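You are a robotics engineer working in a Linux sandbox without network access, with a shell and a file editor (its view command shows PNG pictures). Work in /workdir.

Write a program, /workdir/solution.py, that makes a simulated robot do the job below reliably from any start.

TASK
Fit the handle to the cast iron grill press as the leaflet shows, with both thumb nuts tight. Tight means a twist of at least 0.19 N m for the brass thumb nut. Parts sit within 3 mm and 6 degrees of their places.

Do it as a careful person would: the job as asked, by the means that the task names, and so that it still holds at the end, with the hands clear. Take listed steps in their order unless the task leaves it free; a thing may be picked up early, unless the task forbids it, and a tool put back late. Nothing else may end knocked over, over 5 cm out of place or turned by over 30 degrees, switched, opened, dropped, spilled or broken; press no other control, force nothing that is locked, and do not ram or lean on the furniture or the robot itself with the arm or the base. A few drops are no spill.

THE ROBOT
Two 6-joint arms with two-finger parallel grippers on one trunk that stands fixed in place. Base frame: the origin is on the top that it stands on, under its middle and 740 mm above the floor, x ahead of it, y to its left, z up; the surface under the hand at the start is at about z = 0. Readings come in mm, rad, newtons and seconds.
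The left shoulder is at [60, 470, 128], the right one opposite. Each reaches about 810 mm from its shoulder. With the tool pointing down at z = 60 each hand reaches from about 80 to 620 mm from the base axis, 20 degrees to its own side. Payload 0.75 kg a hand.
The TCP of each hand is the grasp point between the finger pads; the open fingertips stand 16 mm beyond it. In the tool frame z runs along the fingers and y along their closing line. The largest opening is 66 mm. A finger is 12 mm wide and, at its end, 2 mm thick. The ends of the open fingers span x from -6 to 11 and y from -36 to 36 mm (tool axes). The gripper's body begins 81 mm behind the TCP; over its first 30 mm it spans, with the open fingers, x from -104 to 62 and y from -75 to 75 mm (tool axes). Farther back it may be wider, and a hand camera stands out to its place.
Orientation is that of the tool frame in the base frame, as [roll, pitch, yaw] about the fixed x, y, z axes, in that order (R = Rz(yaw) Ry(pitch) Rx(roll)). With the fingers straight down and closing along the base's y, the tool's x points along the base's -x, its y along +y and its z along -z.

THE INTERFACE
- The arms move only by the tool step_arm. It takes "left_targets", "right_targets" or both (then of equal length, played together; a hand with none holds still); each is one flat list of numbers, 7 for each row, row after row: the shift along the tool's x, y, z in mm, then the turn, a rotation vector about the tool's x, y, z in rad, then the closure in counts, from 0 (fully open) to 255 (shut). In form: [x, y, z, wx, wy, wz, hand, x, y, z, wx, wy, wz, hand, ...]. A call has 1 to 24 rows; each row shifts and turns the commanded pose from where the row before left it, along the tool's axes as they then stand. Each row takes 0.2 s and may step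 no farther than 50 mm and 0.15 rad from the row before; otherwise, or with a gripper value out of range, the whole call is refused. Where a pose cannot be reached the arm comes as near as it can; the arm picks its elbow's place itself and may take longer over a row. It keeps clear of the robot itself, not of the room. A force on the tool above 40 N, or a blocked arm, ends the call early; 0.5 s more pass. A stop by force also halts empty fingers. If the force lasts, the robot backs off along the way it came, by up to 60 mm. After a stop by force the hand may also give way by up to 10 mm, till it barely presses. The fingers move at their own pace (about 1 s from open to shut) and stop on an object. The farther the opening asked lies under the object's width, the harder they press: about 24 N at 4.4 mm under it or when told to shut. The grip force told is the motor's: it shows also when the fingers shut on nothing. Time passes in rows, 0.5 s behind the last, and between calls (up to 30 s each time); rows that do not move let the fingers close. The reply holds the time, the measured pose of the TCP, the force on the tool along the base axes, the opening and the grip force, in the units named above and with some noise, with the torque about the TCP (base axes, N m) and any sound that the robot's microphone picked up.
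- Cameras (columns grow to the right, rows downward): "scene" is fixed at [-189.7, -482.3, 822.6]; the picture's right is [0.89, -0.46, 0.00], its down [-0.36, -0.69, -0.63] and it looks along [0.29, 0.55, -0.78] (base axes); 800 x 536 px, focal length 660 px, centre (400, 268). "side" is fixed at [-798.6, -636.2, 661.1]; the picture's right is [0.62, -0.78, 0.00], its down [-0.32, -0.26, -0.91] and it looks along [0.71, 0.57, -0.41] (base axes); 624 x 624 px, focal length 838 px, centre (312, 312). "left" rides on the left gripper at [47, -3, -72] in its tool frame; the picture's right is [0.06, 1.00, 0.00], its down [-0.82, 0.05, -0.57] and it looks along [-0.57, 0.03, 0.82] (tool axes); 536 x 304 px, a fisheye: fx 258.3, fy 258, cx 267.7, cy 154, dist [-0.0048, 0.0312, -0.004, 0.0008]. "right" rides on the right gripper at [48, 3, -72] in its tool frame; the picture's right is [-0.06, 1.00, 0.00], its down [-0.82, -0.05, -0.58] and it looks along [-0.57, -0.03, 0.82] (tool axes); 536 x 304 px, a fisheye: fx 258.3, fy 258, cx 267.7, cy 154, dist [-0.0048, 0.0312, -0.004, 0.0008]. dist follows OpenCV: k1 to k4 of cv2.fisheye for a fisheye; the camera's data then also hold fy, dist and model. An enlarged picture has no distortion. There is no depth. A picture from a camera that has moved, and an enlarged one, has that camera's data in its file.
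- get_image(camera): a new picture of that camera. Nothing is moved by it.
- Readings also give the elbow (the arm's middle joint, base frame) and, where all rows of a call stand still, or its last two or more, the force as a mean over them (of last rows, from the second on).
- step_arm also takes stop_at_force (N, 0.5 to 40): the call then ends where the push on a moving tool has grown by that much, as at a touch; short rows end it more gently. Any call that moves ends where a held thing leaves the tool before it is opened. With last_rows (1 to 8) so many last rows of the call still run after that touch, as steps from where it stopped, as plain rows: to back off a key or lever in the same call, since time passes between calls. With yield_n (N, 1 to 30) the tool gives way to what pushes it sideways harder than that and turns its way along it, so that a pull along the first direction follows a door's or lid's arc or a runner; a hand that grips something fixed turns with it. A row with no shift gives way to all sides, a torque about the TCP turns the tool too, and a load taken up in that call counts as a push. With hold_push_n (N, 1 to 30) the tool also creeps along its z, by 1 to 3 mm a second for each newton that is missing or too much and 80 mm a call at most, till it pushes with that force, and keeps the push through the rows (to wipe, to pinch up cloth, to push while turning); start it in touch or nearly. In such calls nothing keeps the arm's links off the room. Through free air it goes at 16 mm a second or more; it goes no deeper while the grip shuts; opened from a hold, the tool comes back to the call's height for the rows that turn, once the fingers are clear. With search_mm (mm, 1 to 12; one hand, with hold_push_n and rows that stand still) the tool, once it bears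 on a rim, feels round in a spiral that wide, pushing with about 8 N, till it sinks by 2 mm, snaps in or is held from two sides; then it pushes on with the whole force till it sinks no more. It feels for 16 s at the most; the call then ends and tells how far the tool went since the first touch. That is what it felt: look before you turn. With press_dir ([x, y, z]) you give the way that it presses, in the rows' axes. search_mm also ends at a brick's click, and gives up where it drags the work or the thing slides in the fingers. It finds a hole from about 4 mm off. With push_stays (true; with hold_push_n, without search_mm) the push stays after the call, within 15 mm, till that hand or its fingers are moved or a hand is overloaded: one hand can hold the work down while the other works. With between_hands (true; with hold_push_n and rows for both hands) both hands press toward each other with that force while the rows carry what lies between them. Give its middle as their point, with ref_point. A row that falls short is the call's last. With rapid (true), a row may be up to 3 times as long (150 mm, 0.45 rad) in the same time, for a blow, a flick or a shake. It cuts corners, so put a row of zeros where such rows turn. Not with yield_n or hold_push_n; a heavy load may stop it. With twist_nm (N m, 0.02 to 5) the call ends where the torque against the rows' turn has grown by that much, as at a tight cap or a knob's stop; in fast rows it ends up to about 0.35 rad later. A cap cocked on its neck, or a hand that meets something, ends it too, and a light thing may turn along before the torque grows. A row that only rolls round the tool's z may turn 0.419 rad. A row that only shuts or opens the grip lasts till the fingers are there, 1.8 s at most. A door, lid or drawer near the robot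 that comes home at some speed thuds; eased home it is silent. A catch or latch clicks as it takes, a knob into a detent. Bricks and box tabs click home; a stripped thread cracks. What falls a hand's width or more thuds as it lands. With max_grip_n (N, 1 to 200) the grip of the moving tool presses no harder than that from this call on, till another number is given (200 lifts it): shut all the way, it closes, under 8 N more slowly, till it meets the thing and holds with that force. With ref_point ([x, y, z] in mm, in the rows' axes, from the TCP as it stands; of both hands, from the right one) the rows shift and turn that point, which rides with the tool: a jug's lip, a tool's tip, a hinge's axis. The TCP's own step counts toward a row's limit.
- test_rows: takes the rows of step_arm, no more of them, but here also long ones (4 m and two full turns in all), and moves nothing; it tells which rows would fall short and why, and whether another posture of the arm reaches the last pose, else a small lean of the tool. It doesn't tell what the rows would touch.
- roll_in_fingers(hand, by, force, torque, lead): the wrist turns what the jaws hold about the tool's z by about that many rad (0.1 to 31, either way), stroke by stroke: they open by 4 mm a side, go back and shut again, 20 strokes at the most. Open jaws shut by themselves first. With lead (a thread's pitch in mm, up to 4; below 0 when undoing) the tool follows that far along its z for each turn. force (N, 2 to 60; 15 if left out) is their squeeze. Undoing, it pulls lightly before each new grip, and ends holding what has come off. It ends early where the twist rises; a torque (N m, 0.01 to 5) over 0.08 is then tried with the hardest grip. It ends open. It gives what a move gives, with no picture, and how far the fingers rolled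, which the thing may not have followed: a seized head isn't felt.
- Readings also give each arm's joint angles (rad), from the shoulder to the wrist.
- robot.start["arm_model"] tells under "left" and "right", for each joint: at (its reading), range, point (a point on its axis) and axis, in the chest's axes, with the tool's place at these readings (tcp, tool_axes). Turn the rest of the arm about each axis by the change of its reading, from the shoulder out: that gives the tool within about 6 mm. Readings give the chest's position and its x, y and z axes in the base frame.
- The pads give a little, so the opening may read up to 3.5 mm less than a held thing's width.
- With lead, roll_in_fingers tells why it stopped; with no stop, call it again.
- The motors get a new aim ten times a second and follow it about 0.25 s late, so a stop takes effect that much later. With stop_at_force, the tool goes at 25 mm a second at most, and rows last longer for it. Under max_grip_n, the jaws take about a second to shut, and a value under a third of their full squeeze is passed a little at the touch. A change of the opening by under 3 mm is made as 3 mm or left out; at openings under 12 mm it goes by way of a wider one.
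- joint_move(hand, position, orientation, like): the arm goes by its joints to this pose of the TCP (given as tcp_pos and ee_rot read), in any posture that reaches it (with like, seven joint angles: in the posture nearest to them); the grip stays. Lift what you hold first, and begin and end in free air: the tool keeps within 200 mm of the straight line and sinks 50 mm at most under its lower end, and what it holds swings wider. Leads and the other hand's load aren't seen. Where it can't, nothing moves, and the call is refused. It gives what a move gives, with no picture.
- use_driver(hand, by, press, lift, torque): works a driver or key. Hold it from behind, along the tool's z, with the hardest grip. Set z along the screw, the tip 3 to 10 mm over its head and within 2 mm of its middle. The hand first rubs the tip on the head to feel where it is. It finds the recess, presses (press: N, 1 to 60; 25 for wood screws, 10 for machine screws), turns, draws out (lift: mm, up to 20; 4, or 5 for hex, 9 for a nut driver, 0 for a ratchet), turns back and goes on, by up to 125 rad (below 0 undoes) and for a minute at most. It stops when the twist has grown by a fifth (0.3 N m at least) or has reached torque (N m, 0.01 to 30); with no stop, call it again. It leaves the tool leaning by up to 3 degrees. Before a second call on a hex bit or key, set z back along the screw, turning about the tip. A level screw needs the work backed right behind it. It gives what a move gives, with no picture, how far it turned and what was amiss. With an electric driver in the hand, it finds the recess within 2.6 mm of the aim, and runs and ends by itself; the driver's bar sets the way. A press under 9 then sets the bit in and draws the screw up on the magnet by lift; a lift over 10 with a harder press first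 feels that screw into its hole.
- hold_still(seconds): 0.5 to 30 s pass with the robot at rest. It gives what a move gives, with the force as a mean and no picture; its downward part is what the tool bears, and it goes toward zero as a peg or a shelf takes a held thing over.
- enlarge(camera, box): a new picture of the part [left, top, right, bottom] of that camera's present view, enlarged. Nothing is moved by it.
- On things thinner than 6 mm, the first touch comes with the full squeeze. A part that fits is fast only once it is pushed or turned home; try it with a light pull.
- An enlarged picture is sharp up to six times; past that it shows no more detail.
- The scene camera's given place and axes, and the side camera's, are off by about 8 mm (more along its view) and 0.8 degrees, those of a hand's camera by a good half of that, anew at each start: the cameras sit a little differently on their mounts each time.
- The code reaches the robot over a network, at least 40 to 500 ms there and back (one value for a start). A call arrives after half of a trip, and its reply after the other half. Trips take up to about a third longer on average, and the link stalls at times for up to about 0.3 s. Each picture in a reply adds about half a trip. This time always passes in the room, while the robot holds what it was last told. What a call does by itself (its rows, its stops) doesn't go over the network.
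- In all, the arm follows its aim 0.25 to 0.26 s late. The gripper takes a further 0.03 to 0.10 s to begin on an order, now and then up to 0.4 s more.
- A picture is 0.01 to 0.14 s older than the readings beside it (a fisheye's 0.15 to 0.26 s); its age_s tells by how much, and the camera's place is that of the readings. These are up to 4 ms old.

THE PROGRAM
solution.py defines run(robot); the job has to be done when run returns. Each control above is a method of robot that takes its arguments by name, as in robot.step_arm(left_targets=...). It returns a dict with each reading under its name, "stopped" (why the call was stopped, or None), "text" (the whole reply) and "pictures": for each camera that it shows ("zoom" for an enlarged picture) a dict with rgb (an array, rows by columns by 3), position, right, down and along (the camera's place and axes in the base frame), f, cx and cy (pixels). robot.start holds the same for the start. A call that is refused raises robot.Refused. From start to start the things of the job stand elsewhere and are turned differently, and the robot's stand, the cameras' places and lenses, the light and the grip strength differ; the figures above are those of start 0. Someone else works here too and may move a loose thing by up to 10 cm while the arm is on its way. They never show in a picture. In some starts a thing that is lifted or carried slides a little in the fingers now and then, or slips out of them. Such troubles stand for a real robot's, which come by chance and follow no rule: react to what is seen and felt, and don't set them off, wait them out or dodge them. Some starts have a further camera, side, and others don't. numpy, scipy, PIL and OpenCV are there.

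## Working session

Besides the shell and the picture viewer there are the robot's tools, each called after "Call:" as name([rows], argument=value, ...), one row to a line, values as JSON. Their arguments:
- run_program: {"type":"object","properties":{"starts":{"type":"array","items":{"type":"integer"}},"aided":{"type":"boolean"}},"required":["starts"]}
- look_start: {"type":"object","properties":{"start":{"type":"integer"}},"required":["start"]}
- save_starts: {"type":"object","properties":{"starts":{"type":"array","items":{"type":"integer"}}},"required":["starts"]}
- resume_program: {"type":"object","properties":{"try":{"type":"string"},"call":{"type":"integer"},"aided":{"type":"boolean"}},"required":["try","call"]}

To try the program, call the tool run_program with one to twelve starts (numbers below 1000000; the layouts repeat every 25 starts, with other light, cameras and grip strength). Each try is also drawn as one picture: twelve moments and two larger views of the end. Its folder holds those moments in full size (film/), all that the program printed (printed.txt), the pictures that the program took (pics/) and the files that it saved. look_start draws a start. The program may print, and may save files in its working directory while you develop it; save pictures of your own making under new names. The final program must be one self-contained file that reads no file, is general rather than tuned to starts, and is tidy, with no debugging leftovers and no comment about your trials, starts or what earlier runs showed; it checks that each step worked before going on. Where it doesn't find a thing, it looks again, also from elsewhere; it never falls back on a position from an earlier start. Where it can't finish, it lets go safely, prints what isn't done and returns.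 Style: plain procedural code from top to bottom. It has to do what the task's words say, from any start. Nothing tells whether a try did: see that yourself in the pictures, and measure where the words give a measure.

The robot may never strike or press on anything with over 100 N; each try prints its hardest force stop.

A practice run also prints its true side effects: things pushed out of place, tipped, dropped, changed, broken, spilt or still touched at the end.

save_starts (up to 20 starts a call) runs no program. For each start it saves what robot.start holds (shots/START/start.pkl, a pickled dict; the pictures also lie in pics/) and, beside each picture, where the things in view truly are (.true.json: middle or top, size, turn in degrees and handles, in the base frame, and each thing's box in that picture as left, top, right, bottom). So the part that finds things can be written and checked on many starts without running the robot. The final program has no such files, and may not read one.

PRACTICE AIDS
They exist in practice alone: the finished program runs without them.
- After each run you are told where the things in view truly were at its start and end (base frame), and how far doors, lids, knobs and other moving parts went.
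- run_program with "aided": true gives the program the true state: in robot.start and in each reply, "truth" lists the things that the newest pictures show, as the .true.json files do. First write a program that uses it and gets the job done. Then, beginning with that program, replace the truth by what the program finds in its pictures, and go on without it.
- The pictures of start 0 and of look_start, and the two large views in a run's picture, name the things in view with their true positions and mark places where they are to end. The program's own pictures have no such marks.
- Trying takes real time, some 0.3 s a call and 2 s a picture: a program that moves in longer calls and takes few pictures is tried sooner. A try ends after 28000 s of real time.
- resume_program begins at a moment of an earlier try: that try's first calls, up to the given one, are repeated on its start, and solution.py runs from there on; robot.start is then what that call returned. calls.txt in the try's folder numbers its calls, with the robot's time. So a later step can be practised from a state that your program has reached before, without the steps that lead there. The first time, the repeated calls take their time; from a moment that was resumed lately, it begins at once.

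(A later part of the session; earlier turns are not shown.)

```bash
cd /workdir && ls -la . src dev && cat src/00_head.py src/10_geometry.py src/20_arm.py
```

```text
.:
total 128
drwxr-xr-x 10 agent agent  4096 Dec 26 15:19 .
drwxr-xr-x 22 root  root   4096 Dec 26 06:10 ..
drwxr-xr-x  2 agent agent  4096 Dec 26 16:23 __pycache__
drwxr-xr-x  2 agent agent  4096 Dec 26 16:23 dev
drwxr-xr-x  4 agent agent  4096 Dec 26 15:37 old
drwxr-xr-x  2 agent agent  4096 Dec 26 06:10 pics
drwxr-xr-x 35 agent agent  4096 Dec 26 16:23 runs
drwxr-xr-x 42 agent agent  4096 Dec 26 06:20 shots
-rw-r--r--  1 agent agent   610 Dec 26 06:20 show_truth.py
-rw-r--r--  1 agent agent 82697 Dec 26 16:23 solution.py
drwxr-xr-x  2 agent agent  4096 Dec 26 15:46 src
drwxr-xr-x  3 agent agent  4096 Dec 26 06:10 start0

dev:
total 1408
drwxr-xr-x  2 agent agent    4096 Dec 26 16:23 .
drwxr-xr-x 10 agent agent    4096 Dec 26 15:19 ..
-rw-r--r--  1 agent agent     422 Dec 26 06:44 a1.py
-rw-r--r--  1 agent agent    1178 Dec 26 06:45 a2.py
-rw-r--r--  1 agent agent     908 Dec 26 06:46 a3.py
-rw-r--r--  1 agent agent    1789 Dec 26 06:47 a4.py
-rw-r--r--  1 agent agent    2325 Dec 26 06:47 a5.py
-rw-r--r--  1 agent agent     972 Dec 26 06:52 a6.py
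-rw-r--r--  1 agent agent    1100 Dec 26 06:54 a7.py
-rw-r--r--  1 agent agent     753 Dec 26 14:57 b1.py
-rw-r--r--  1 agent agent    1203 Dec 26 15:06 b2.py
-rw-r--r--  1 agent agent    1080 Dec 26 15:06 b3.py
-rw-r--r--  1 agent agent    2824 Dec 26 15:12 b4.py
-rw-r--r--  1 agent agent    2584 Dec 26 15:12 b5.py
-rw-r--r--  1 agent agent    1424 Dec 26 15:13 b6.py
-rw-r--r--  1 agent agent     565 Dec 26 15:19 b7.py
-rw-r--r--  1 agent agent     983 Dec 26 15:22 b8.py
-rw-r--r--  1 agent agent     301 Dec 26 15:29 c1.py
-rw-r--r--  1 agent agent    1233 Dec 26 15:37 c2.py
-rw-r--r--  1 agent agent     535 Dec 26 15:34 c3.py
-rw-r--r--  1 agent agent     851 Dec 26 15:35 c4.py
-rw-r--r--  1 agent agent     916 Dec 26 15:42 c5.py
-rw-r--r--  1 agent agent     974 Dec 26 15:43 c6.py
-rw-r--r--  1 agent agent     441 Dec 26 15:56 c7.py
-rw-r--r--  1 agent agent     657 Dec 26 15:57 c8.py
-rw-r--r--  1 agent agent     604 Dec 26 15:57 c9.py
-rw-r--r--  1 agent agent 1235287 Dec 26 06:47 calib1.pkl
-rw-r--r--  1 agent agent    1957 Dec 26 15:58 d1.py
-rw-r--r--  1 agent agent    1078 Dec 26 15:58 d2.py
-rw-r--r--  1 agent agent     443 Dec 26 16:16 d3.py
-rw-r--r--  1 agent agent    1036 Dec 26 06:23 e1.py
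-rw-r--r--  1 agent agent    1148 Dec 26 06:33 e2.py
-rw-r--r--  1 agent agent    1304 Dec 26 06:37 e3.py
-rw-r--r--  1 agent agent    1103 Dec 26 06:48 e4.py
-rw-r--r--  1 agent agent    3563 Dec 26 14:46 e5.py
-rw-r--r--  1 agent agent    2036 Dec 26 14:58 e6.py
-rw-r--r--  1 agent agent    1060 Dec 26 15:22 e7.py
-rw-r--r--  1 agent agent     665 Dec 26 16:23 e8.py
-rw-r--r--  1 agent agent    1066 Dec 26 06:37 kin.py
-rw-r--r--  1 agent agent    2174 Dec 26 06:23 lib0.py
-rw-r--r--  1 agent agent    2413 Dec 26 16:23 log.py
-rwxr-xr-x  1 agent agent     435 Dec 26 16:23 mk.sh
-rw-r--r--  1 agent agent    3776 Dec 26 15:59 mock.py
-rw-r--r--  1 agent agent     715 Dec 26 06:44 mont.py
-rw-r--r--  1 agent agent    1780 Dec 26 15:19 off.py
-rw-r--r--  1 agent agent    1005 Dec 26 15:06 plot.py
-rw-r--r--  1 agent agent     404 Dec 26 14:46 t1.py
-rw-r--r--  1 agent agent     303 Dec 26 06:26 texts.py
-rw-r--r--  1 agent agent     265 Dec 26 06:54 truths.py
-rw-r--r--  1 agent agent    5096 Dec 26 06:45 v0.py

src:
total 72
drwxr-xr-x  2 agent agent  4096 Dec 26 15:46 .
drwxr-xr-x 10 agent agent  4096 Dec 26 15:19 ..
-rw-r--r--  1 agent agent  2448 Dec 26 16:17 00_head.py
-rw-r--r--  1 agent agent  2580 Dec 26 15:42 10_geometry.py
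-rw-r--r--  1 agent agent 11019 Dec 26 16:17 20_arm.py
-rw-r--r--  1 agent agent 12738 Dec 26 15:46 30_pictures.py
-rw-r--r--  1 agent agent 11011 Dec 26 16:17 40_table.py
-rw-r--r--  1 agent agent  9815 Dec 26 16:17 50_parts.py
-rw-r--r--  1 agent agent  3612 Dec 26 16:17 70_job.py
"""Fit the handle to the cast iron grill press: standoffs, handle, thumb nuts.

Each hand first calibrates itself and its camera by looking at the plate. Parts are found by
their edges, measured again just before they are gripped and once more in the fingers, and
every step is checked by sight or by feel.

Lengths are in mm, angles in rad, places in the base frame. A pose is a 4 x 4 matrix. A part's
own frame has its origin in the middle of its underside and z along its holes.
"""
from collections import namedtuple
from itertools import product
from types import SimpleNamespace

import cv2
import numpy as np
from scipy import ndimage
from scipy.spatial.transform import Rotation

HANDS = ("left", "right")
SIDE = {"left": 1, "right": -1}
UP = np.array([0.0, 0.0, 1.0])
DEG = np.pi / 180

# Shapes: half length and width, corner radius, height, where the side wall ends below, holes along x,
# and by how much the holes, or else the whole, stand out in a picture.
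Shape = namedtuple("Shape", "name half corner top skirt holes contrast")
PLATE = Shape("plate", (95, 51.9), 13.9, 9, 2, (), 0.8)
STANDOFF = Shape("standoff", (7.75, 7.75), 7.75, 36, 0.5, (0,), 0.3)
HANDLE = Shape("handle", (72, 15), 0.5, 22, 0.5, (-48, 48), 0.3)
NUT = Shape("nut", (11.5, 11.5), 11.5, 15, 6.5, (0,), 0.3)
TRAYS = {"left": Shape("tray", (95, 85), 0, 14, 0, (), 0.45), "right": Shape("tray", (75, 85), 0, 14, 0, (), 0.45)}
PARTS = {"left": (HANDLE, STANDOFF), "right": (NUT,)}
BEVEL, HOLE = 0.5, 3.85
STUD_TOP, BOSS_TOP = 86.4, 16.0
TRAY_FLOOR, TRAY_WALL = 4.0, 4.0
LEAFLET_SLOPE = 60 * DEG

# The arms.
JOINTS = [0, 1, 3, 4, 5, 6]
WAIST_LIMIT = 1.335  # the robot refuses to swing an arm farther inward
# Command less reading of each joint after it has moved down, and up: friction and weight.
# It changes as the upper arm reaches out and as the tool leans.
JOINT_LAG = np.array([[-0.30, -1.08, -1.08, -0.12, -0.18, -0.37], [0.30, -0.02, -0.02, 0.12, 0.14, 0.37]]) * DEG
LAG_BY_REACH = np.array([[0, -1.24, 0, 0, 0, 0], [0, -0.64, 0, 0, 0, 0]]) * DEG
LAG_BY_LEAN = np.array([0, -0.37, 0, -0.6, -0.3, 0]) * DEG
JOINT_JITTER = np.array([0.08, 0.12, 0.13, 0.08, 0.12, 0.15]) * DEG
OPEN = 66.0
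TRAVEL_HEIGHT = 145.0

S = SimpleNamespace()  # all that is known about the robot and the table


class Mishap(Exception):
    """Something went wrong that another attempt may set right."""


class Unfinished(Exception):
    """A step of the job could not be done."""


# ---------------------------------------------------------------- geometry

def turn(vector):
    return cv2.Rodrigues(np.asarray(vector, float))[0]


def turn_vector(matrix):
    return Rotation.from_matrix(matrix).as_rotvec()


def pose(position=(0, 0, 0), rotation=np.eye(3)):
    result = np.eye(4)
    result[:3, :3], result[:3, 3] = rotation, position
    return result


def inverse(T):
    return pose(-T[:3, :3].T @ T[:3, 3], T[:3, :3].T)


def apply(T, points):
    return np.asarray(points, float) @ T[:3, :3].T + T[:3, 3]


def shifted(T, by):
    return pose(T[:3, 3] + by, T[:3, :3])


def unit(vectors):
    return vectors / (np.linalg.norm(vectors, axis=-1, keepdims=True) + 1e-12)


def from_axes(position, axes):
    u, _, vt = np.linalg.svd(np.array(axes, float).T)
    return pose(position, u @ vt)


def flat_pose(x, y, yaw, z=0.0):
    return pose((x, y, z), turn(UP * yaw))


def pointing(yaw, lean=0.0):
    """The tool pointing down; a lean takes the wrist away from the camera's side."""
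    return turn(UP * yaw) @ turn([0, lean, 0]) @ np.diag([-1.0, 1.0, -1.0])


def yaw_of(T):
    return np.arctan2(T[1, 0], T[0, 0])


def yaw_and_lean(tool):
    yaw = np.arctan2(-tool[0, 1], tool[1, 1])
    return yaw, np.arctan2(-tool[:3, 2] @ turn(UP * yaw)[:, 0], -tool[2, 2])


def is_round(shape):
    return shape.corner == shape.half[0]


def outline(half, corner, spacing):
    """Points round a rectangle with rounded corners, at z = 0, and their outward normals."""
    points, normals = [], []
    for k in range(4):
        R = turn(UP * k * np.pi / 2)
        a, b = half[k % 2] - corner, half[1 - k % 2] - corner
        count = int(2 * b / spacing)
        for s in (np.arange(count) + 0.5) / max(count, 1):
            points.append(R @ [a + corner, b * (2 * s - 1), 0])
            normals.append(R[:, 0])
        count = round(corner * np.pi / 2 / spacing)
        for s in (np.arange(count) + 0.5) / max(count, 1):
            normal = turn(UP * s * np.pi / 2)[:, 0]
            points.append(R @ ([a, b, 0] + corner * normal))
            normals.append(R @ normal)
    return np.array(points), np.array(normals)


def rim(points, normals, z):
    """An outline at a height as edges: pairs of a point and the next one along it."""
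    points = points + UP * np.reshape(z, (-1, 1))
    return np.stack([points, points + 0.1 * np.cross(UP, normals)], 1)


def line(start, end, count):
    """A straight line as edges."""
    points = np.linspace(start, end, count)
    return np.stack([points, points + 0.1 * unit(points[-1] - points[0])], 1)


# ---------------------------------------------------------------- the arms' model

# A hand's calibration: joint offsets, shift and turn of its camera on the tool,
# shift of its shoulder, and the sag of four joints under their weight.
OFFSET, MOUNT, SHOULDER, SAG = slice(0, 6), slice(6, 12), slice(12, 15), slice(15, 19)
CALIBRATION_SPREAD = np.r_[np.array([2, 1, 1.5, 4, 4, 3]) * DEG, 6, 4, 7, [0.5 * DEG] * 3,
                           [1.5] * 3, np.array([0.4, 0.5, 0.4, 0.4]) * DEG]
SLOT = {"left": slice(0, 19), "right": slice(19, 38)}
PLACE = slice(38, 41)  # the plate's x, y and yaw are estimated along with them


def forward(hand, q):
    """The tool's pose at these joint angles, with each joint's axis and a point on it."""
    arm = S.arm[hand]
    R, t, axes, points = np.eye(3), S.chest, [], []
    for axis, point, angle in zip(arm.axes, arm.points, q - arm.rest):
        axes.append(R @ axis)
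        points.append(R @ point + t)
        step = turn(axis * angle)
        t, R = t + R @ (point - step @ point), R @ step
    return pose(t, R) @ arm.tool, np.array(axes), np.array(points)


def jacobian(hand, q, point):
    _, axes, points = forward(hand, q)
    return np.vstack([np.cross(axes, point - points).T, axes.T])


def true_pose(hand, q, state=None):
    """Where the tool really is when the joints read q."""
    c = (S.state if state is None else state)[SLOT[hand]]
    T, axes, points = forward(hand, q)
    arms = np.array([(points[4] - points[1]) / 500, (points[4] - points[2]) / 300, T[:3, 2], T[:3, 2]])
    sag = np.r_[0, c[SAG] * (axes[1:5] * np.cross(UP, arms)).sum(1), 0]
    return shifted(forward(hand, q + c[OFFSET] + sag)[0], c[SHOULDER])


def solve_joints(hand, target, q, true=True):
    """Joint readings that bring the tool to the target, starting from q; and what is left over."""
    weight = np.array([1, 1, 1, 300, 300, 300])
    for _ in range(30):
        T = true_pose(hand, q) if true else forward(hand, q)[0]
        error = weight * np.r_[target[:3, 3] - T[:3, 3], turn_vector(target[:3, :3] @ T[:3, :3].T)]
        if np.abs(error).max() < 0.01:
            break
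        J = weight[:, None] * jacobian(hand, q, T[:3, 3])
        step = np.linalg.solve(J.T @ J + 30 * np.eye(6), J.T @ error)
        q = q + step * min(1, 0.4 / np.abs(step).max())
    return q, np.abs(error).max()


def read_pose(hand):
    rotation = Rotation.from_euler("xyz", S.reply[hand + "_ee_rot"]).as_matrix()
    return pose(S.reply[hand + "_tcp_pos"], rotation)


def joints_now(hand):
    rough = np.array(S.reply[hand + "_joint angles"])[JOINTS]
    return solve_joints(hand, read_pose(hand), rough, true=False)[0]


def tool_now(hand):
    return true_pose(hand, joints_now(hand))


def joints_for(hand, target):
    """Joint readings for a true pose, in the elbow-up posture."""
    wrist = target[:3, 3] - 200 * target[:3, 2] - S.arm[hand].points[0]
    bearing = np.arctan2(wrist[1], wrist[0])
    q = np.array([bearing * S.arm[hand].axes[0][2], 0.1, 1.4, 0, 1.6, 0])
    T, axes, _ = forward(hand, q)
    q[5] = np.arctan2(np.cross(T[:3, 1], target[:3, 1]) @ axes[5], T[:3, 1] @ target[:3, 1])
    q, error = solve_joints(hand, target, q)
    q[5] = (q[5] + np.pi) % (2 * np.pi) - np.pi
    return q, error


def waist_margin(hand, target):
    """How many mm the wrist could still swing inward at this pose."""
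    c = S.state[SLOT[hand]]
    wrist = target[:3, 3] - 200 * target[:3, 2] - S.arm[hand].points[0] - c[SHOULDER]
    waist = np.arctan2(wrist[1], wrist[0]) * S.arm[hand].axes[0][2] - c[OFFSET][0]
    return (WAIST_LIMIT - JOINT_LAG[1, 0] - waist) * np.hypot(*wrist[:2])


def stretch(hand, target):
    """By how many mm the wrist is farther from the shoulder than where the arm moves finely."""
    return max(0, np.linalg.norm(target[:3, 3] - 200 * target[:3, 2] - S.arm[hand].points[1] - S.chest) - 490)


def reachable(hand, target):
    q, error = joints_for(hand, target)
    low, high = S.arm[hand].limits.T
    wrist = forward(hand, q)[2][4] - S.arm[hand].points[0]
    return (error < 0.1 and waist_margin(hand, target) > 0 and np.hypot(*wrist[:2]) > 130
            and min(q[2], q[4]) > 0.4 and np.minimum(q - low, high - q).min() > 0.08)


# ---------------------------------------------------------------- moving

def call(name, **arguments):
    reply = getattr(S.robot, name)(**arguments)
    if "left_tcp_pos" in reply:
        S.reply = reply
    return reply


def holds(hand, shape):
    return -3 < finger_gap(hand) - 2 * shape.half[1] < 1


def check_grip(hand):
    if hand in S.held and ("left the tool" in S.reply["text"] or not holds(hand, S.held[hand].shape)):
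        S.command[hand] = read_pose(hand)
        raise Mishap(f"the {S.held.pop(hand).shape.name} slipped out of the fingers")


def lag_at(hand, q):
    """The middle and half the width of the band of commands within which friction holds each joint at q."""
    T, axes, points = forward(hand, q)
    reach, lean = axes[1] @ np.cross(UP, points[2] - points[1]) / 300, axes @ np.cross(UP, T[:3, 2])
    low, high = S.lag[hand] + LAG_BY_REACH * reach + LAG_BY_LEAN * lean
    return (high + low) / 2, (high - low) / 2


def pin(hand):
    """In free air, tell the arm where to stand outright, so that its commanded pose is known."""
    q = joints_now(hand) + lag_at(hand, joints_now(hand))[0]
    q[0] = min(q[0], WAIST_LIMIT - 0.005)
    T = forward(hand, q)[0]
    try:
        call("joint_move", hand=hand, position=T[:3, 3].tolist(), like=np.insert(q, 2, 0).tolist(),
             orientation=Rotation.from_matrix(T[:3, :3]).as_euler("xyz").tolist())
        S.command[hand] = T
    except S.robot.Refused:
        return
    check_grip(hand)


def send(hand, commands, **options):
    """Play commanded joint angles, a row or more for each. False if the arm stopped or fell short."""
    rows, last = [], S.command[hand]
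    for q in commands:
        T = forward(hand, np.r_[min(q[0], WAIST_LIMIT), q[1:]])[0]
        way, spin = T[:3, 3] - last[:3, 3], turn_vector(last[:3, :3].T @ T[:3, :3])
        count = int(max(np.linalg.norm(way) / 48, np.linalg.norm(spin) / 0.145)) + 1
        for k in range(count):
            R = last[:3, :3] @ turn(spin * k / count)
            rows += [*(R.T @ way / count), *(spin / count), S.grip[hand]]
        last = T
    S.command[hand] = last
    for first in range(0, len(rows), 7 * 24):
        reply = call("step_arm", **{hand + "_targets": np.round(rows[first:first + 7 * 24], 7).tolist()}, **options)
        check_grip(hand)
        if reply["stopped"] or "out of reach" in reply["text"]:
            S.command[hand] = read_pose(hand)
            return False
    return True


def drive(hand, path, learn=False, **options):
    """Take the joints through a path of readings, leading each by its friction, and ease off at the end.

    In free air the lag that is left teaches how much lead the joints need.
    """
    q, side, commands = joints_now(hand), np.zeros(6), []
    for after in path:
        side = np.clip(side + (after - q) / (0.05 * DEG), -1, 1)
        middle, band = lag_at(hand, after)
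        commands.append(after + middle + side * band)
        q = after
    if not send(hand, commands + [commands[-1], q + middle], **options):
        return False
    if learn and commands[-1][0] < WAIST_LIMIT:
        short = np.clip(q - joints_now(hand), -0.5 * DEG, 0.5 * DEG) * ((np.abs(side) == 1) | (band > 0.45 * DEG))
        S.lag[hand] += short * (0.2 + 0.2 * np.array([side < 0, side > 0]))
        S.lag[hand] = np.clip(S.lag[hand], JOINT_LAG - 0.8 * DEG, JOINT_LAG + 0.8 * DEG)
    return True


def move(hand, *targets, pace=30.0, **options):
    """Take the tool along straight lines through true poses, pace mm a row."""
    q = joints_now(hand)
    start, path = true_pose(hand, q), []
    for target in targets:
        first, last = q, joints_for(hand, target)[0]
        count = int(max(np.linalg.norm(target[:3, 3] - start[:3, 3]) / pace,
                        np.abs(last - first).max() / min(0.13, pace / 150))) + 1
        for s in np.arange(1, count + 1) / count:
            blend = first + s * (last - first)
            between = pose(start[:3, 3] + s * (target[:3, 3] - start[:3, 3]), true_pose(hand, blend)[:3, :3])
            q, error = solve_joints(hand, between, blend)
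            q = blend if error > 0.1 else q
            path.append(q)
        start = target
    return drive(hand, path, **options)


def rise(hand, height):
    move(hand, shifted(tool_now(hand), UP * height), pace=10)


def climb(hand):
    if tool_now(hand)[2, 3] < TRAVEL_HEIGHT - 10:
        rise(hand, TRAVEL_HEIGHT - tool_now(hand)[2, 3])


def travel(hand, target):
    """Up, across and down to the target."""
    climb(hand)
    pin(hand)
    over = [shifted(target, UP * (TRAVEL_HEIGHT - target[2, 3]))] if target[2, 3] < TRAVEL_HEIGHT - 5 else []
    return move(hand, *over, target)


def park(hand):
    travel(hand, pose([240, SIDE[hand] * 420, 250], pointing(0)))


def set_fingers(hand, gap):
    S.grip[hand] = int(round(255 * (1 - min(gap, OPEN) / OPEN)))
    call("step_arm", **{hand + "_targets": [0, 0, 0, 0, 0, 0, S.grip[hand]]})


def finger_gap(hand):
    return S.reply[hand + "_finger_gap"]


def pose_error(hand, target, point):
    """How far a point of the tool is from where the target pose puts it, and the turn that is missing."""
    T = tool_now(hand)
    return np.r_[apply(target, point) - apply(T, point), turn_vector(target[:3, :3] @ T[:3, :3].T)]


def nudge(hand, target, point, tolerance, **options):
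    """One small step toward the target, by as few joints as will do: each that moves adds jitter."""
    q = joints_now(hand)
    error = pose_error(hand, target, point) / tolerance
    J = jacobian(hand, q, apply(true_pose(hand, q), point)) / tolerance[:, None]
    best = np.inf, np.zeros(6)
    for used in map(np.array, list(product((False, True), repeat=6))[1:]):
        step = np.zeros(6)
        step[used] = np.linalg.lstsq(J[:, used], error, rcond=None)[0]
        cost = ((error - J @ step) ** 2).sum() + ((J * JOINT_JITTER)[:, used] ** 2).sum()
        if cost < best[0] and (step[0] <= 0 or q[0] + step[0] < WAIST_LIMIT - JOINT_LAG[1, 0]):
            best = cost, step
    count = int(abs(error[2] * tolerance[2]) / 3) + 1
    return drive(hand, [q + best[1] * (k + 1) / count for k in range(count)], **options)


def tolerances(sideways, height, tilt, twist):
    return np.array([sideways, sideways, height, tilt * DEG, tilt * DEG, twist * DEG])


def settle(hand, target, point, tolerance, tries=10):
    """In free air, nudge till a point of the tool is where the target pose puts it. Tells the worst miss."""
    for attempt in range(tries + 1):
        error = pose_error(hand, target, point) / tolerance
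        miss = max(np.hypot(*error[:2]), abs(error[2]), np.hypot(*error[3:5]), abs(error[5]))
        if miss < 1 + 0.1 * attempt or attempt == tries or not nudge(hand, target, point, tolerance, learn=True):
            return miss
```

```bash
cd /workdir && cat src/30_pictures.py
```

```text
# ---------------------------------------------------------------- pictures

# One finger as its camera sees it, in the tool's frame, y from the pad outward.
FINGER_TIP = np.array([[12.3, 11.4, -4], [9.0, 0, 16.3], [-1.4, 0, 16.3], [-9.5, 2.05, -4]])
FINGER_SHADOW = np.array([[11, -1, 17.5], [-2, -1.5, 16.5], [-30, 6, -55], [-30, 20, -75], [15, 100, -62],
                          [21, 52, -36], [17, 25, -25], [15, 21, -20]])


def given_pose(picture):
    return from_axes(picture["position"], [picture["right"], picture["down"], picture["along"]])


def camera_on_tool(hand, state):
    error = state[SLOT[hand]][MOUNT]
    return pose(S.mount[hand][:3, 3] + error[:3], turn(error[3:]) @ S.mount[hand][:3, :3])


def camera_pose(view, state=None):
    if view.hand is None:
        return view.given
    state = S.state if state is None else state
    return true_pose(view.hand, view.q, state) @ camera_on_tool(view.hand, state)


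def pixels(view, points):
    """Where points, given in the camera's own frame, show in the picture."""
    off = np.hypot(points[..., 0], points[..., 1])[..., None] + 1e-9
    if view.dist is None:
        size = off / np.maximum(points[..., 2:], 1e-3)
    else:
        angle = np.minimum(np.arctan2(off, points[..., 2:]), 1.6)
        size = angle * np.polyval([*view.dist[::-1], 1], angle ** 2)
    return np.clip(points[..., :2] / off * size * view.focal + view.centre, -9999, 9999)


def project(view, points):
    return pixels(view, apply(inverse(camera_pose(view)), points))


def sample(image, uv):
    """The image's values at a grid of pixels; NaN outside it."""
    return cv2.remap(image, uv.astype(np.float32), None, cv2.INTER_LINEAR, borderValue=[np.nan] * 4)


def on_fingers(points, gap):
    """Points of one finger on both fingers."""
    return [(points + [0, gap / 2, 0]) * [1, side, 1] for side in (1, -1)]


def blank_out(view, corners):
    """Mark as unseen what lies behind a polygon given in the tool's frame."""
    border = np.linspace(corners, np.roll(corners, -1, 0), 8, axis=1).reshape(-1, 3)
    uv = pixels(view, apply(inverse(camera_on_tool(view.hand, S.state)), border))
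    view.log[cv2.fillPoly(np.zeros(view.log.shape[:2], np.uint8), [uv.astype(np.int32)], 1) > 0] = np.nan


def blank_out_part(view, part):
    points, normals = outline(part.shape.half, part.shape.corner, 5)
    low, high = (apply(part.pose, points + 1.5 * normals + UP * z) for z in (-1, part.shape.top + 1))
    for corners in (high, *np.stack([low, high, np.roll(high, 1, 0), np.roll(low, 1, 0)], 1)):
        blank_out(view, corners)


def shows(view, points):
    return np.isfinite(sample(view.log, project(view, points)[None])).all()


def make_view(picture, hand=None):
    view = SimpleNamespace(hand=hand, given=given_pose(picture), dist=picture.get("dist"),
                           focal=np.array([picture["f"], picture.get("fy", picture["f"])]),
                           centre=np.array([picture["cx"], picture["cy"]]) - 0.5)
    view.whole = np.log(cv2.GaussianBlur(picture["rgb"].astype(np.float32), (0, 0), 0.8) + 15)
    view.log = view.whole.copy()
    if hand:
        view.q = solve_joints(hand, view.given @ inverse(S.mount[hand]), joints_now(hand), true=False)[0]
        view.gap = finger_gap(hand)
        for finger in on_fingers(FINGER_SHADOW, view.gap):
            blank_out(view, finger)
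        if hand in S.held:
            blank_out_part(view, S.held[hand])
    return view


def take(camera):
    return make_view(call("get_image", camera=camera)["pictures"][camera], camera if camera in HANDS else None)


def take_close(hand, centre, radius):
    """An enlarged picture round a place, as far as the hand's camera sees it."""
    lens = S.lens[hand]
    seen = apply(inverse(tool_now(hand) @ camera_on_tool(hand, S.state)), centre)
    rows, columns = lens.log.shape[:2]
    half = int(np.clip(lens.focal[0] * np.arctan2(radius, np.linalg.norm(seen)), 45, rows / 2))
    u, v = np.clip(pixels(lens, seen), half, [columns - half, rows - half]).astype(int).tolist()
    reply = call("enlarge", camera=hand, box=[u - half, v - half, u + half, v + half])
    return make_view(reply["pictures"]["zoom"], hand)


def find_edges(image, uv, normals, reach, least):
    """The offsets along the normals at which the image changes most steeply, and which of them count.

    In a grey image only a rise counts, in a coloured one any change.
    """
    steps = np.arange(-reach - 3, reach + 3.1, 0.5)
    profile = sample(image, uv[:, None] + normals[:, None] * steps[:, None])
    seen = np.isfinite(profile).reshape(len(uv), -1).all(1)
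    linear = np.nan_to_num(np.exp(profile))
    slope, rise = linear[:, 6:-2] - linear[:, 2:-6], np.nan_to_num(profile[:, 8:] - profile[:, :-8])
    if image.ndim == 3:
        slope, rise = np.linalg.norm(slope, axis=2), np.linalg.norm(rise, axis=2) / np.sqrt(3)
    steps = steps[4:-4]
    peak = np.zeros(slope.shape, bool)
    peak[:, 1:-1] = (slope[:, 1:-1] >= slope[:, :-2]) & (slope[:, 1:-1] > slope[:, 2:])
    merit = np.minimum(rise, 5 * least) * (peak & (rise > least)) * np.exp(-(steps / reach) ** 2)
    k, i = np.clip(merit.argmax(1), 1, len(steps) - 2), np.arange(len(uv))
    a, b, c = slope[i, k - 1], slope[i, k], slope[i, k + 1]
    offsets = steps[k] + 0.25 * np.clip((a - c) / (a - 2 * b + c - 1e-9), -1, 1)
    return offsets, seen & (merit[i, k] > 0), seen


def stamp(image, points, values):
    """At each pixel, the sum of the image's values at the points round it, each times its own value."""
    half = int(np.abs(points[:, :2]).max()) + 1
    kernel = np.zeros((2 * half + 1,) * 2, np.float32)
    np.add.at(kernel, tuple(np.round(points[:, :2]).astype(int).T + half), values)
    return cv2.filter2D(image, -1, kernel, borderType=cv2.BORDER_CONSTANT)


def grain(image, blur):
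    """At each pixel, how clearly an edge runs along a row or column, and along a diagonal."""
    down, across = (np.nan_to_num(ndimage.gaussian_filter(image, (blur, blur, 0), order, truncate=2.5))
                    for order in ((1, 0, 0), (0, 1, 0)))
    power = (down ** 2 + across ** 2).sum(2) + 3 * (0.015 / blur) ** 2
    return (down ** 2 - across ** 2).sum(2) / power, 2 * (down * across).sum(2) / power


def match(grains, points, normals, weights):
    """At each pixel, how well edges at these rows and columns round it run along the image's own."""
    angles = 2 * np.arctan2(normals[:, 1], normals[:, 0])
    return stamp(grains[0], points, weights * np.cos(angles)) + stamp(grains[1], points, weights * np.sin(angles))


def slide_edges(image, uv, normals, reach):
    """The offsets along the normals by which the edges, shifted as one, fit best."""
    inside = ((uv > 0) & (uv < image.shape[1::-1])).all(1)
    if not inside.any():
        return np.zeros(len(uv)), inside, inside
    middle = uv[inside].mean(0)
    score = match(grain(np.atleast_3d(image), 1.5), (uv[inside] - middle)[:, ::-1], normals[inside, ::-1], 1)
    shifts = np.dstack(np.indices(score.shape)[::-1]) - middle
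    best = (score * np.clip(3 - 3 * np.linalg.norm(shifts, axis=2) / reach, 0, 1) ** 0.3).argmax()
    return normals @ shifts.reshape(-1, 2)[best], inside, inside


def fit_edges(view, image, edges, place, belief, spread, guess, reaches, least, noise=1.0, roam=0):
    """Fit a model's edges to the picture, from a guess of its numbers x that may be roam pixels off.

    place(x) is the model's pose in the camera's frame; belief and spread are the mean and covariance
    of x beforehand. Tells x, its new spread, and the share and count of seen points that lie on an edge.
    """
    x, sigma = np.array(guess, float), np.sqrt(np.diag(spread))
    prior = np.linalg.inv(spread / np.outer(sigma, sigma))
    for reach in (0, *reaches) if roam else reaches:
        uv, along = pixels(view, apply(place(x), edges)).transpose(1, 0, 2)
        normals = unit(along - uv)[:, ::-1] * [-1, 1]
        if reach:
            offsets, found, seen = find_edges(image, uv, normals, reach, least)
        else:
            offsets, found, seen = slide_edges(image, uv, normals, roam)
        J = np.array([((pixels(view, apply(place(x + 1e-3 * d), edges[:, 0])) - uv) * normals).sum(1) / 1e-3
                      for d in np.diag(sigma)]).T
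        step, width = np.zeros(len(x)), max(0.6 * noise, reach / 3) if reach else 3
        for softness in (3, 2, 1, 1, 1) if reach else (1000,):
            weight = found / (1 + ((offsets - J @ step) / (width * softness)) ** 2) ** 2 / max(noise, width) ** 2
            information = J.T @ (J * weight[:, None]) + prior
            step = np.linalg.solve(information, J.T @ (weight * offsets) + prior @ ((belief - x) / sigma))
        x = x + step * sigma
    count = (found & (np.abs(offsets - J @ step) < 1.2 * noise)).sum()
    change = (x - belief) / sigma
    return SimpleNamespace(x=x, spread=np.linalg.inv(information) * np.outer(sigma, sigma), count=count,
                           share=count / max(seen.sum(), 1), surprise=np.sqrt(change @ prior @ change))


def tone(image, shape):
    """A grey image in which a shape is darker than the table: the trays by their colour."""
    return image[..., 2] - image[..., 0] if shape.name == "tray" else image.mean(2)


def search(view, shape, centre, half):
    """Where a shape stands on the level through the centre: scores from 0 to 1 and poses, best first.

    Its edges have to run along edges of the picture, and its holes, or a solid shape as a whole, to be dark.
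    """
    step = np.clip(shape.half[0] / 33, 1, 3)
    axis = np.arange(-half, half, step)
    grid = np.dstack([*np.meshgrid(axis, axis, indexing="ij"), np.full((len(axis),) * 2, shape.top)]) + centre
    image = sample(view.log, project(view, grid))
    grains, grey, seen = grain(image, 1), np.nan_to_num(tone(image, shape)), np.float32(np.isfinite(image[..., 0]))
    points, normals = outline(shape.half, shape.corner, step)
    dark, light, weights = points - 6 * normals, points + 6 * normals, np.full(len(points), 1 / len(points))
    if shape.holes:
        ring = outline((1, 1), 1, step / HOLE)[0]
        dark, light, holes = (np.vstack([ring * r + [x, 0, 0] for x in shape.holes]) for r in (1.6, 5.6, HOLE - 0.2))
        weights = np.r_[0.6 * weights, np.full(len(holes), 0.4 / len(holes))]
        points, normals = np.vstack([points, holes]), np.vstack([normals] + [ring] * len(shape.holes))
    turns = 1 if is_round(shape) else int(np.pi * max(shape.half) / step / 1.5)
    best, yaws = np.zeros_like(grey), np.zeros_like(grey)
    for yaw in np.arange(turns) * np.pi / turns:
        R = turn(UP * yaw).T / step
        outer, inner = (stamp(grey, p @ R, 1) / (stamp(seen, p @ R, 1) + 0.01) for p in (light, dark))
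        score = match(grains, points @ R, normals @ R, weights) * np.clip((outer - inner) / shape.contrast, 0, 1)
        yaws[score > best] = yaw
        best = np.maximum(best, score)
    peaks = np.argwhere((best == ndimage.maximum_filter(best, int(20 / step))) & (best > 0.1))
    found = [(best[i, j], flat_pose(*grid[i, j, :2], yaws[i, j], centre[2])) for i, j in peaks]
    return sorted(found, key=lambda item: -item[0])


def part_edges(shape, seen):
    """The edges that show of a shape with this pose in the camera's frame; of a solid one, its silhouette."""
    points, normals = outline(shape.half, shape.corner, min(4, shape.half[1] / 6))
    near = ((inverse(seen)[:3, 3] - points) * normals).sum(1) > 0
    if not shape.holes:
        return rim(points, normals, np.where(near, shape.skirt, shape.top))
    ring = outline((1, 1), 1, 0.22)[0]
    return np.vstack([rim(points - BEVEL * normals, normals, shape.top), rim(points, normals, shape.top - BEVEL),
                      rim(points[near], normals[near], shape.skirt)]
                     + [rim(HOLE * ring + [x, 0, 0], ring, shape.top) for x in shape.holes])


def fit_part(view, image, shape, seen, spread, roam):
    """Fit a shape that is thought to have this pose in the camera's frame, but may be roam mm aside.

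    The spread is along and about its own axes (mm, degrees). The fit's change leads to its true pose.
    """
    top = pose(UP * shape.top)

    def change(x):
        return top @ pose(x[:3], turn(x[3:] * DEG)) @ inverse(top)

    scale = view.focal[0] / np.linalg.norm(apply(seen, UP * shape.top))
    fit = fit_edges(view, image if shape.holes else tone(image, shape), part_edges(shape, seen),
                    lambda x: seen @ change(x), np.zeros(6), np.diag(np.square(spread)), np.zeros(6),
                    (4, 3, 2, 2) if shape.holes else (14, 8, 4, 3), 0.04 if shape.holes else 0.15,
                    noise=max(1, 0.12 * scale), roam=roam * scale)
    fit.change = change(fit.x)
    return fit
```

```bash
cd /workdir && cat src/40_table.py
```

```text
# ---------------------------------------------------------------- what is in the way

def plate_pose():
    return flat_pose(*S.state[PLACE])


def seat(stud, z, plate=None):
    """The pose at a height on a stud (1 or -1, along the plate's x), or midway between the two (0)."""
    return (plate_pose() if plate is None else plate) @ pose([stud * HANDLE.holes[1], 0, z])


def block(T, half, low, high):
    return inverse(T @ pose(UP * (low + high) / 2)), np.r_[half, (high - low) / 2]


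def leaflet_block():
    """Till the leaflet has been found, it is taken to stand right behind the plate."""
    foot = S.leaflet
    if foot is None:
        corners = apply(plate_pose(), outline(PLATE.half, PLATE.corner, 10)[0])
        foot = pose([corners[:, 0].max() + 20, 0, 0])
    return block(foot @ pose(rotation=turn([0, -LEAFLET_SLOPE, 0])), (310, 420), -150, 0)


def surroundings():
    """The robot's mast, the leaflet and the trays' walls, as blocks."""
    blocks = [block(np.eye(4), (48, 48), 0, 100), block(pose([-40, 0, 0]), (65, 30), 0, 600), leaflet_block()]
    for hand, T in S.trays.items():
        half = np.array(TRAYS[hand].half)
        for axis, side in product((0, 1), (1, -1)):
            along = np.arange(3) == axis
            wall = T @ pose(along * side * (half[axis] - TRAY_WALL / 2))
            blocks.append(block(wall, np.where(along[:2], TRAY_WALL / 2, half), 0, TRAYS[hand].top))
    return blocks


def things(but=None):
    """All that stands on the table."""
    blocks = surroundings() + [block(plate_pose(), PLATE.half, 0, PLATE.top)]
    blocks += [block(seat(stud, 0), (2, 2), 0, STUD_TOP) for stud in (1, -1)]
    return blocks + [block(part.pose, part.shape.half, 0, part.shape.top) for part in S.loose if part is not but]


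def obstacles(but=None):
    """All that the gripper must keep clear of."""
    floors = [block(T, TRAYS[hand].half, 0, TRAY_FLOOR) for hand, T in S.trays.items()]
    return things(but) + floors + [block(np.eye(4), (2000, 2000), -100, 0)]


def distances(points, blocks):
    """From each point to the nearest block; below zero inside one."""
    beyond = np.array([np.abs(apply(into, points)) - half for into, half in blocks])
    return (np.linalg.norm(np.maximum(beyond, 0), axis=2) + np.minimum(beyond.max(2), 0)).min(0)


def clearance(tool, gap, blocks):
    """The room round the gripper at this pose, beyond what is owed to errors."""
    finger = np.array([[x, y, 16 - back] for back in (0, 5, 11, 20, 32, 46, 60, 76)
                       for x in (-1.5 - 0.4 * back, 3.5, 9 + 0.17 * back) for y in (0, 2 + 0.47 * back)])
    body = list(product(np.linspace(-104, 62, 9), np.linspace(-75, 75, 7), (-81, -111)))
    wrist = list(product((-55, 55), (-55, 55), (-170, -240)))
    points = np.vstack(on_fingers(finger, gap) + [body, wrist])
    return (distances(apply(tool, points), blocks) - np.minimum(1 + 0.07 * (16 - points[:, 2]), 10)).min()


def viewpoint(hand, centre, yaw, lean, distance, ahead):
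    """The free pose nearest to the wished one from which the camera sees a place, so many degrees off the tool's z."""
    blocks, camera = obstacles(), camera_on_tool(hand, S.state)[:3, 3]
    asides = (25, -25) if hand in S.held and S.held[hand].shape is HANDLE else (0, 12, -12)
    changes = product((0, 25, -25, 50, -50, 90, -90), (0, 8, -8, 16, -16, 28, -28), asides, (0, 30, 70))
    for swing, tip, aside, back in sorted(changes, key=lambda c: np.linalg.norm(np.divide(c, (3, 1, 1, 3)))):
        R = pointing(yaw + swing * DEG, lean + tip * DEG)
        sight = unit(np.array([-np.tan(ahead * DEG), np.tan(aside * DEG), 1]))
        tool = pose(centre - R @ (sight * (distance + back) + camera), R)
        if waist_margin(hand, tool) > 3 and clearance(tool, OPEN, blocks) > 15 and reachable(hand, tool):
            return tool
    return None


def go_to_look(hand, centre, yaw, lean, distance, ahead=20):
    tool = viewpoint(hand, centre, yaw, lean, distance, ahead)
    if tool is not None and hand not in S.held and S.grip[hand]:
        climb(hand)
        set_fingers(hand, OPEN)
    return tool is not None and travel(hand, tool)


# ---------------------------------------------------------------- calibration, plate and leaflet

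def begin(robot):
    S.robot, S.reply = robot, robot.start
    S.chest = UP * robot.start["chest position"][2]
    S.state = np.zeros(41)
    S.spread = np.diag(np.r_[CALIBRATION_SPREAD, CALIBRATION_SPREAD, 1, 1, 1] ** 2)
    S.arm, S.command, S.grip, S.lag, S.mount, S.lens, S.last_look = ({} for _ in range(7))
    for hand in HANDS:
        model = robot.start["arm_model"][hand]
        pick = {key: np.array(model[key], float)[JOINTS] for key in ("axis", "point", "at", "range")}
        S.arm[hand] = SimpleNamespace(axes=unit(pick["axis"]), points=pick["point"], rest=pick["at"],
                                      limits=pick["range"], tool=from_axes(model["tcp"], model["tool_axes"]))
        S.command[hand] = forward(hand, pick["at"])[0]
        S.mount[hand] = inverse(S.command[hand]) @ given_pose(robot.start["pictures"][hand])
        S.lens[hand] = make_view(robot.start["pictures"][hand])
        S.grip[hand], S.lag[hand], S.last_look[hand] = 0, JOINT_LAG.copy(), pick["at"]
    S.leaflet, S.trays, S.loose, S.held = None, {}, [], {}


def forget(which, spread):
    """Drop what is known of some numbers of the state, but for this spread."""
    S.spread[which], S.spread[:, which] = 0, 0
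    S.spread[which, which] = np.diag(np.square(spread))


def spot_plate(view):
    """Places (x, y, yaw) at which the plate may be in a picture, best first; each yaw the nearer to the known one."""
    known = S.state[PLACE][2]
    return [np.r_[T[:2, 3], known + (yaw_of(T) - known + np.pi / 2) % np.pi - np.pi / 2]
            for score, T in search(view, PLATE, np.array([200, 0, 0]), 300)[:3] if score > 0.25]


def allow_for_drift(view):
    """The joints' offsets change a little with the posture."""
    offsets = np.arange(len(S.state))[SLOT[view.hand]][OFFSET]
    S.spread[offsets, offsets] += 0.002 ** 2 * np.abs(view.q - S.last_look[view.hand]).sum()
    S.last_look[view.hand] = view.q


def plate_in_camera(view, state):
    return inverse(camera_pose(view, state)) @ flat_pose(*state[PLACE])


def fit_plate(view, place, least=15):
    """Update the calibration and the plate's place from its outline, first taken to be at this place."""
    allow_for_drift(view)
    guess = np.r_[S.state[:PLACE.start], place]
    fit = fit_edges(view, tone(view.log, PLATE), part_edges(PLATE, plate_in_camera(view, guess)),
                    lambda x: plate_in_camera(view, x), S.state, S.spread, guess, (12, 8, 5, 3, 2, 2), 0.25)
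    good = fit.share > 0.8 and fit.count > least and fit.surprise < 6
    hand = view.hand; note("plate", hand, good, round(fit.share, 2), fit.count, round(fit.surprise, 1), fit.x[SLOT[hand]][:6] / DEG, fit.x[SLOT[hand]][6:9], fit.x[38:40], round(fit.x[40] / DEG, 2))
    if good:
        S.state, S.spread = fit.x, fit.spread
    return good


def fit_stud(hand, stud):
    """Update the calibration and the plate's place from a close picture of a stud's tip."""
    view = take_close(hand, seat(stud, STUD_TOP - 4)[:3, 3], 20)
    allow_for_drift(view)
    centre = np.array([stud * HANDLE.holes[1], 0, 0])
    camera = inverse(plate_in_camera(view, S.state))[:3, 3] - centre
    ring, sideways = outline((1, 1), 1, 0.2)[0], unit(np.cross(UP, camera))
    far = ring[ring @ camera < 3]
    edges = [rim(centre + 2 * ring, ring, STUD_TOP), rim(centre + 3 * far, far, STUD_TOP - 1)]
    edges += [line(foot + UP * (STUD_TOP - 2), foot + UP * (STUD_TOP - 12), 8)
              for foot in (centre + 3 * sideways, centre - 3 * sideways)]
    scale = view.focal[0] / np.linalg.norm(camera - UP * STUD_TOP)
    fit = fit_edges(view, view.log, np.vstack(edges), lambda x: plate_in_camera(view, x), S.state, S.spread,
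                    S.state, (4, 3, 2), 0.04, noise=1.5, roam=4 * scale)
    good = fit.share > 0.65 and fit.count > 30 and fit.surprise < 6
    note("stud", stud, good, round(fit.share, 2), fit.count, round(fit.surprise, 1), apply(plate_in_camera(view, fit.x), centre + UP * STUD_TOP) - apply(plate_in_camera(view, S.state), centre + UP * STUD_TOP))
    if good:
        S.state, S.spread = fit.x, fit.spread
    return good


def fit_fingers(hand):
    """Update the camera's place on the tool from the outline of the fingertips."""
    view = take_close(hand, apply(tool_now(hand), [0, 0, 10]), 45)
    edges = []
    for side, tip in zip((1, -1), on_fingers(FINGER_TIP, view.gap)):
        edges += [line(a + 0.1 * (b - a), b + 0.1 * (a - b), 8) for a, b in zip(tip[::side], tip[::side][1:])]
    fit = fit_edges(view, view.whole.mean(2), np.vstack(edges), lambda x: inverse(camera_on_tool(hand, x)),
                    S.state, S.spread, S.state, (20, 12, 6, 3), 0.25, noise=2.5)
    note("fingers", hand, round(fit.share, 2), fit.count, round(fit.surprise, 1), S.state[SLOT[hand]][6:9], fit.x[SLOT[hand]][6:9])
    if fit.share > 0.7 and fit.surprise < 6:
        S.state, S.spread = fit.x, fit.spread


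def calibrate(hand):
    """Look at the plate from all round. Tells the pictures, or None if they don't agree."""
    S.state[SLOT[hand]] = 0
    forget(SLOT[hand], CALIBRATION_SPREAD)
    looks, views = [(20, 25, 310), (-40, 5, 250), (-90, 0, 240), (60, 35, 250), (115, 20, 230), (170, -10, 260),
                    (5, 10, 220)], []
    for _ in range(len(looks) + 3):
        yaw, lean, distance = looks.pop(0)
        seen = go_to_look(hand, plate_pose()[:3, 3], SIDE[hand] * yaw * DEG, lean * DEG, distance)
        view = take(hand)
        places = spot_plate(view) if len(views) < 3 else [S.state[PLACE]]
        if seen and any(fit_plate(view, place, 40) for place in places):
            views.append(view)
        else:
            looks.append((yaw + 15, lean, distance + 20))
        if not looks:
            break
    return views if len(views) >= 6 else None


def find_leaflet(views):
    """The foot of the sloping plane ahead of the plate on which the pictures agree."""
    across, up = np.meshgrid(np.arange(-170, 170, 4.0), np.arange(10, 150, 4.0))
    sheet = np.dstack([up * np.cos(LEAFLET_SLOPE), across, up * np.sin(LEAFLET_SLOPE)])
    greys = [view.log.mean(2) for view in views]
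    prints = [np.clip(cv2.GaussianBlur(g, (0, 0), 1.5) - cv2.GaussianBlur(g, (0, 0), 4), -0.1, 0.1) for g in greys]
    cameras = [inverse(camera_pose(view)) for view in views]

    def agreement(foot):
        seen = np.nan_to_num([sample(image, pixels(view, apply(camera @ flat_pose(*foot), sheet)))
                              for view, image, camera in zip(views, prints, cameras)])
        return (seen.sum(0) ** 2 - (seen ** 2).sum(0)).sum()

    x, y = S.state[PLACE][:2]
    x, y, yaw = max(product(x + np.arange(50, 260, 5), [y], np.arange(-21, 22, 3) * DEG), key=agreement)
    return flat_pose(*max(product(x + np.arange(-4, 5), [y], yaw + np.arange(-2, 3) * DEG), key=agreement))
```

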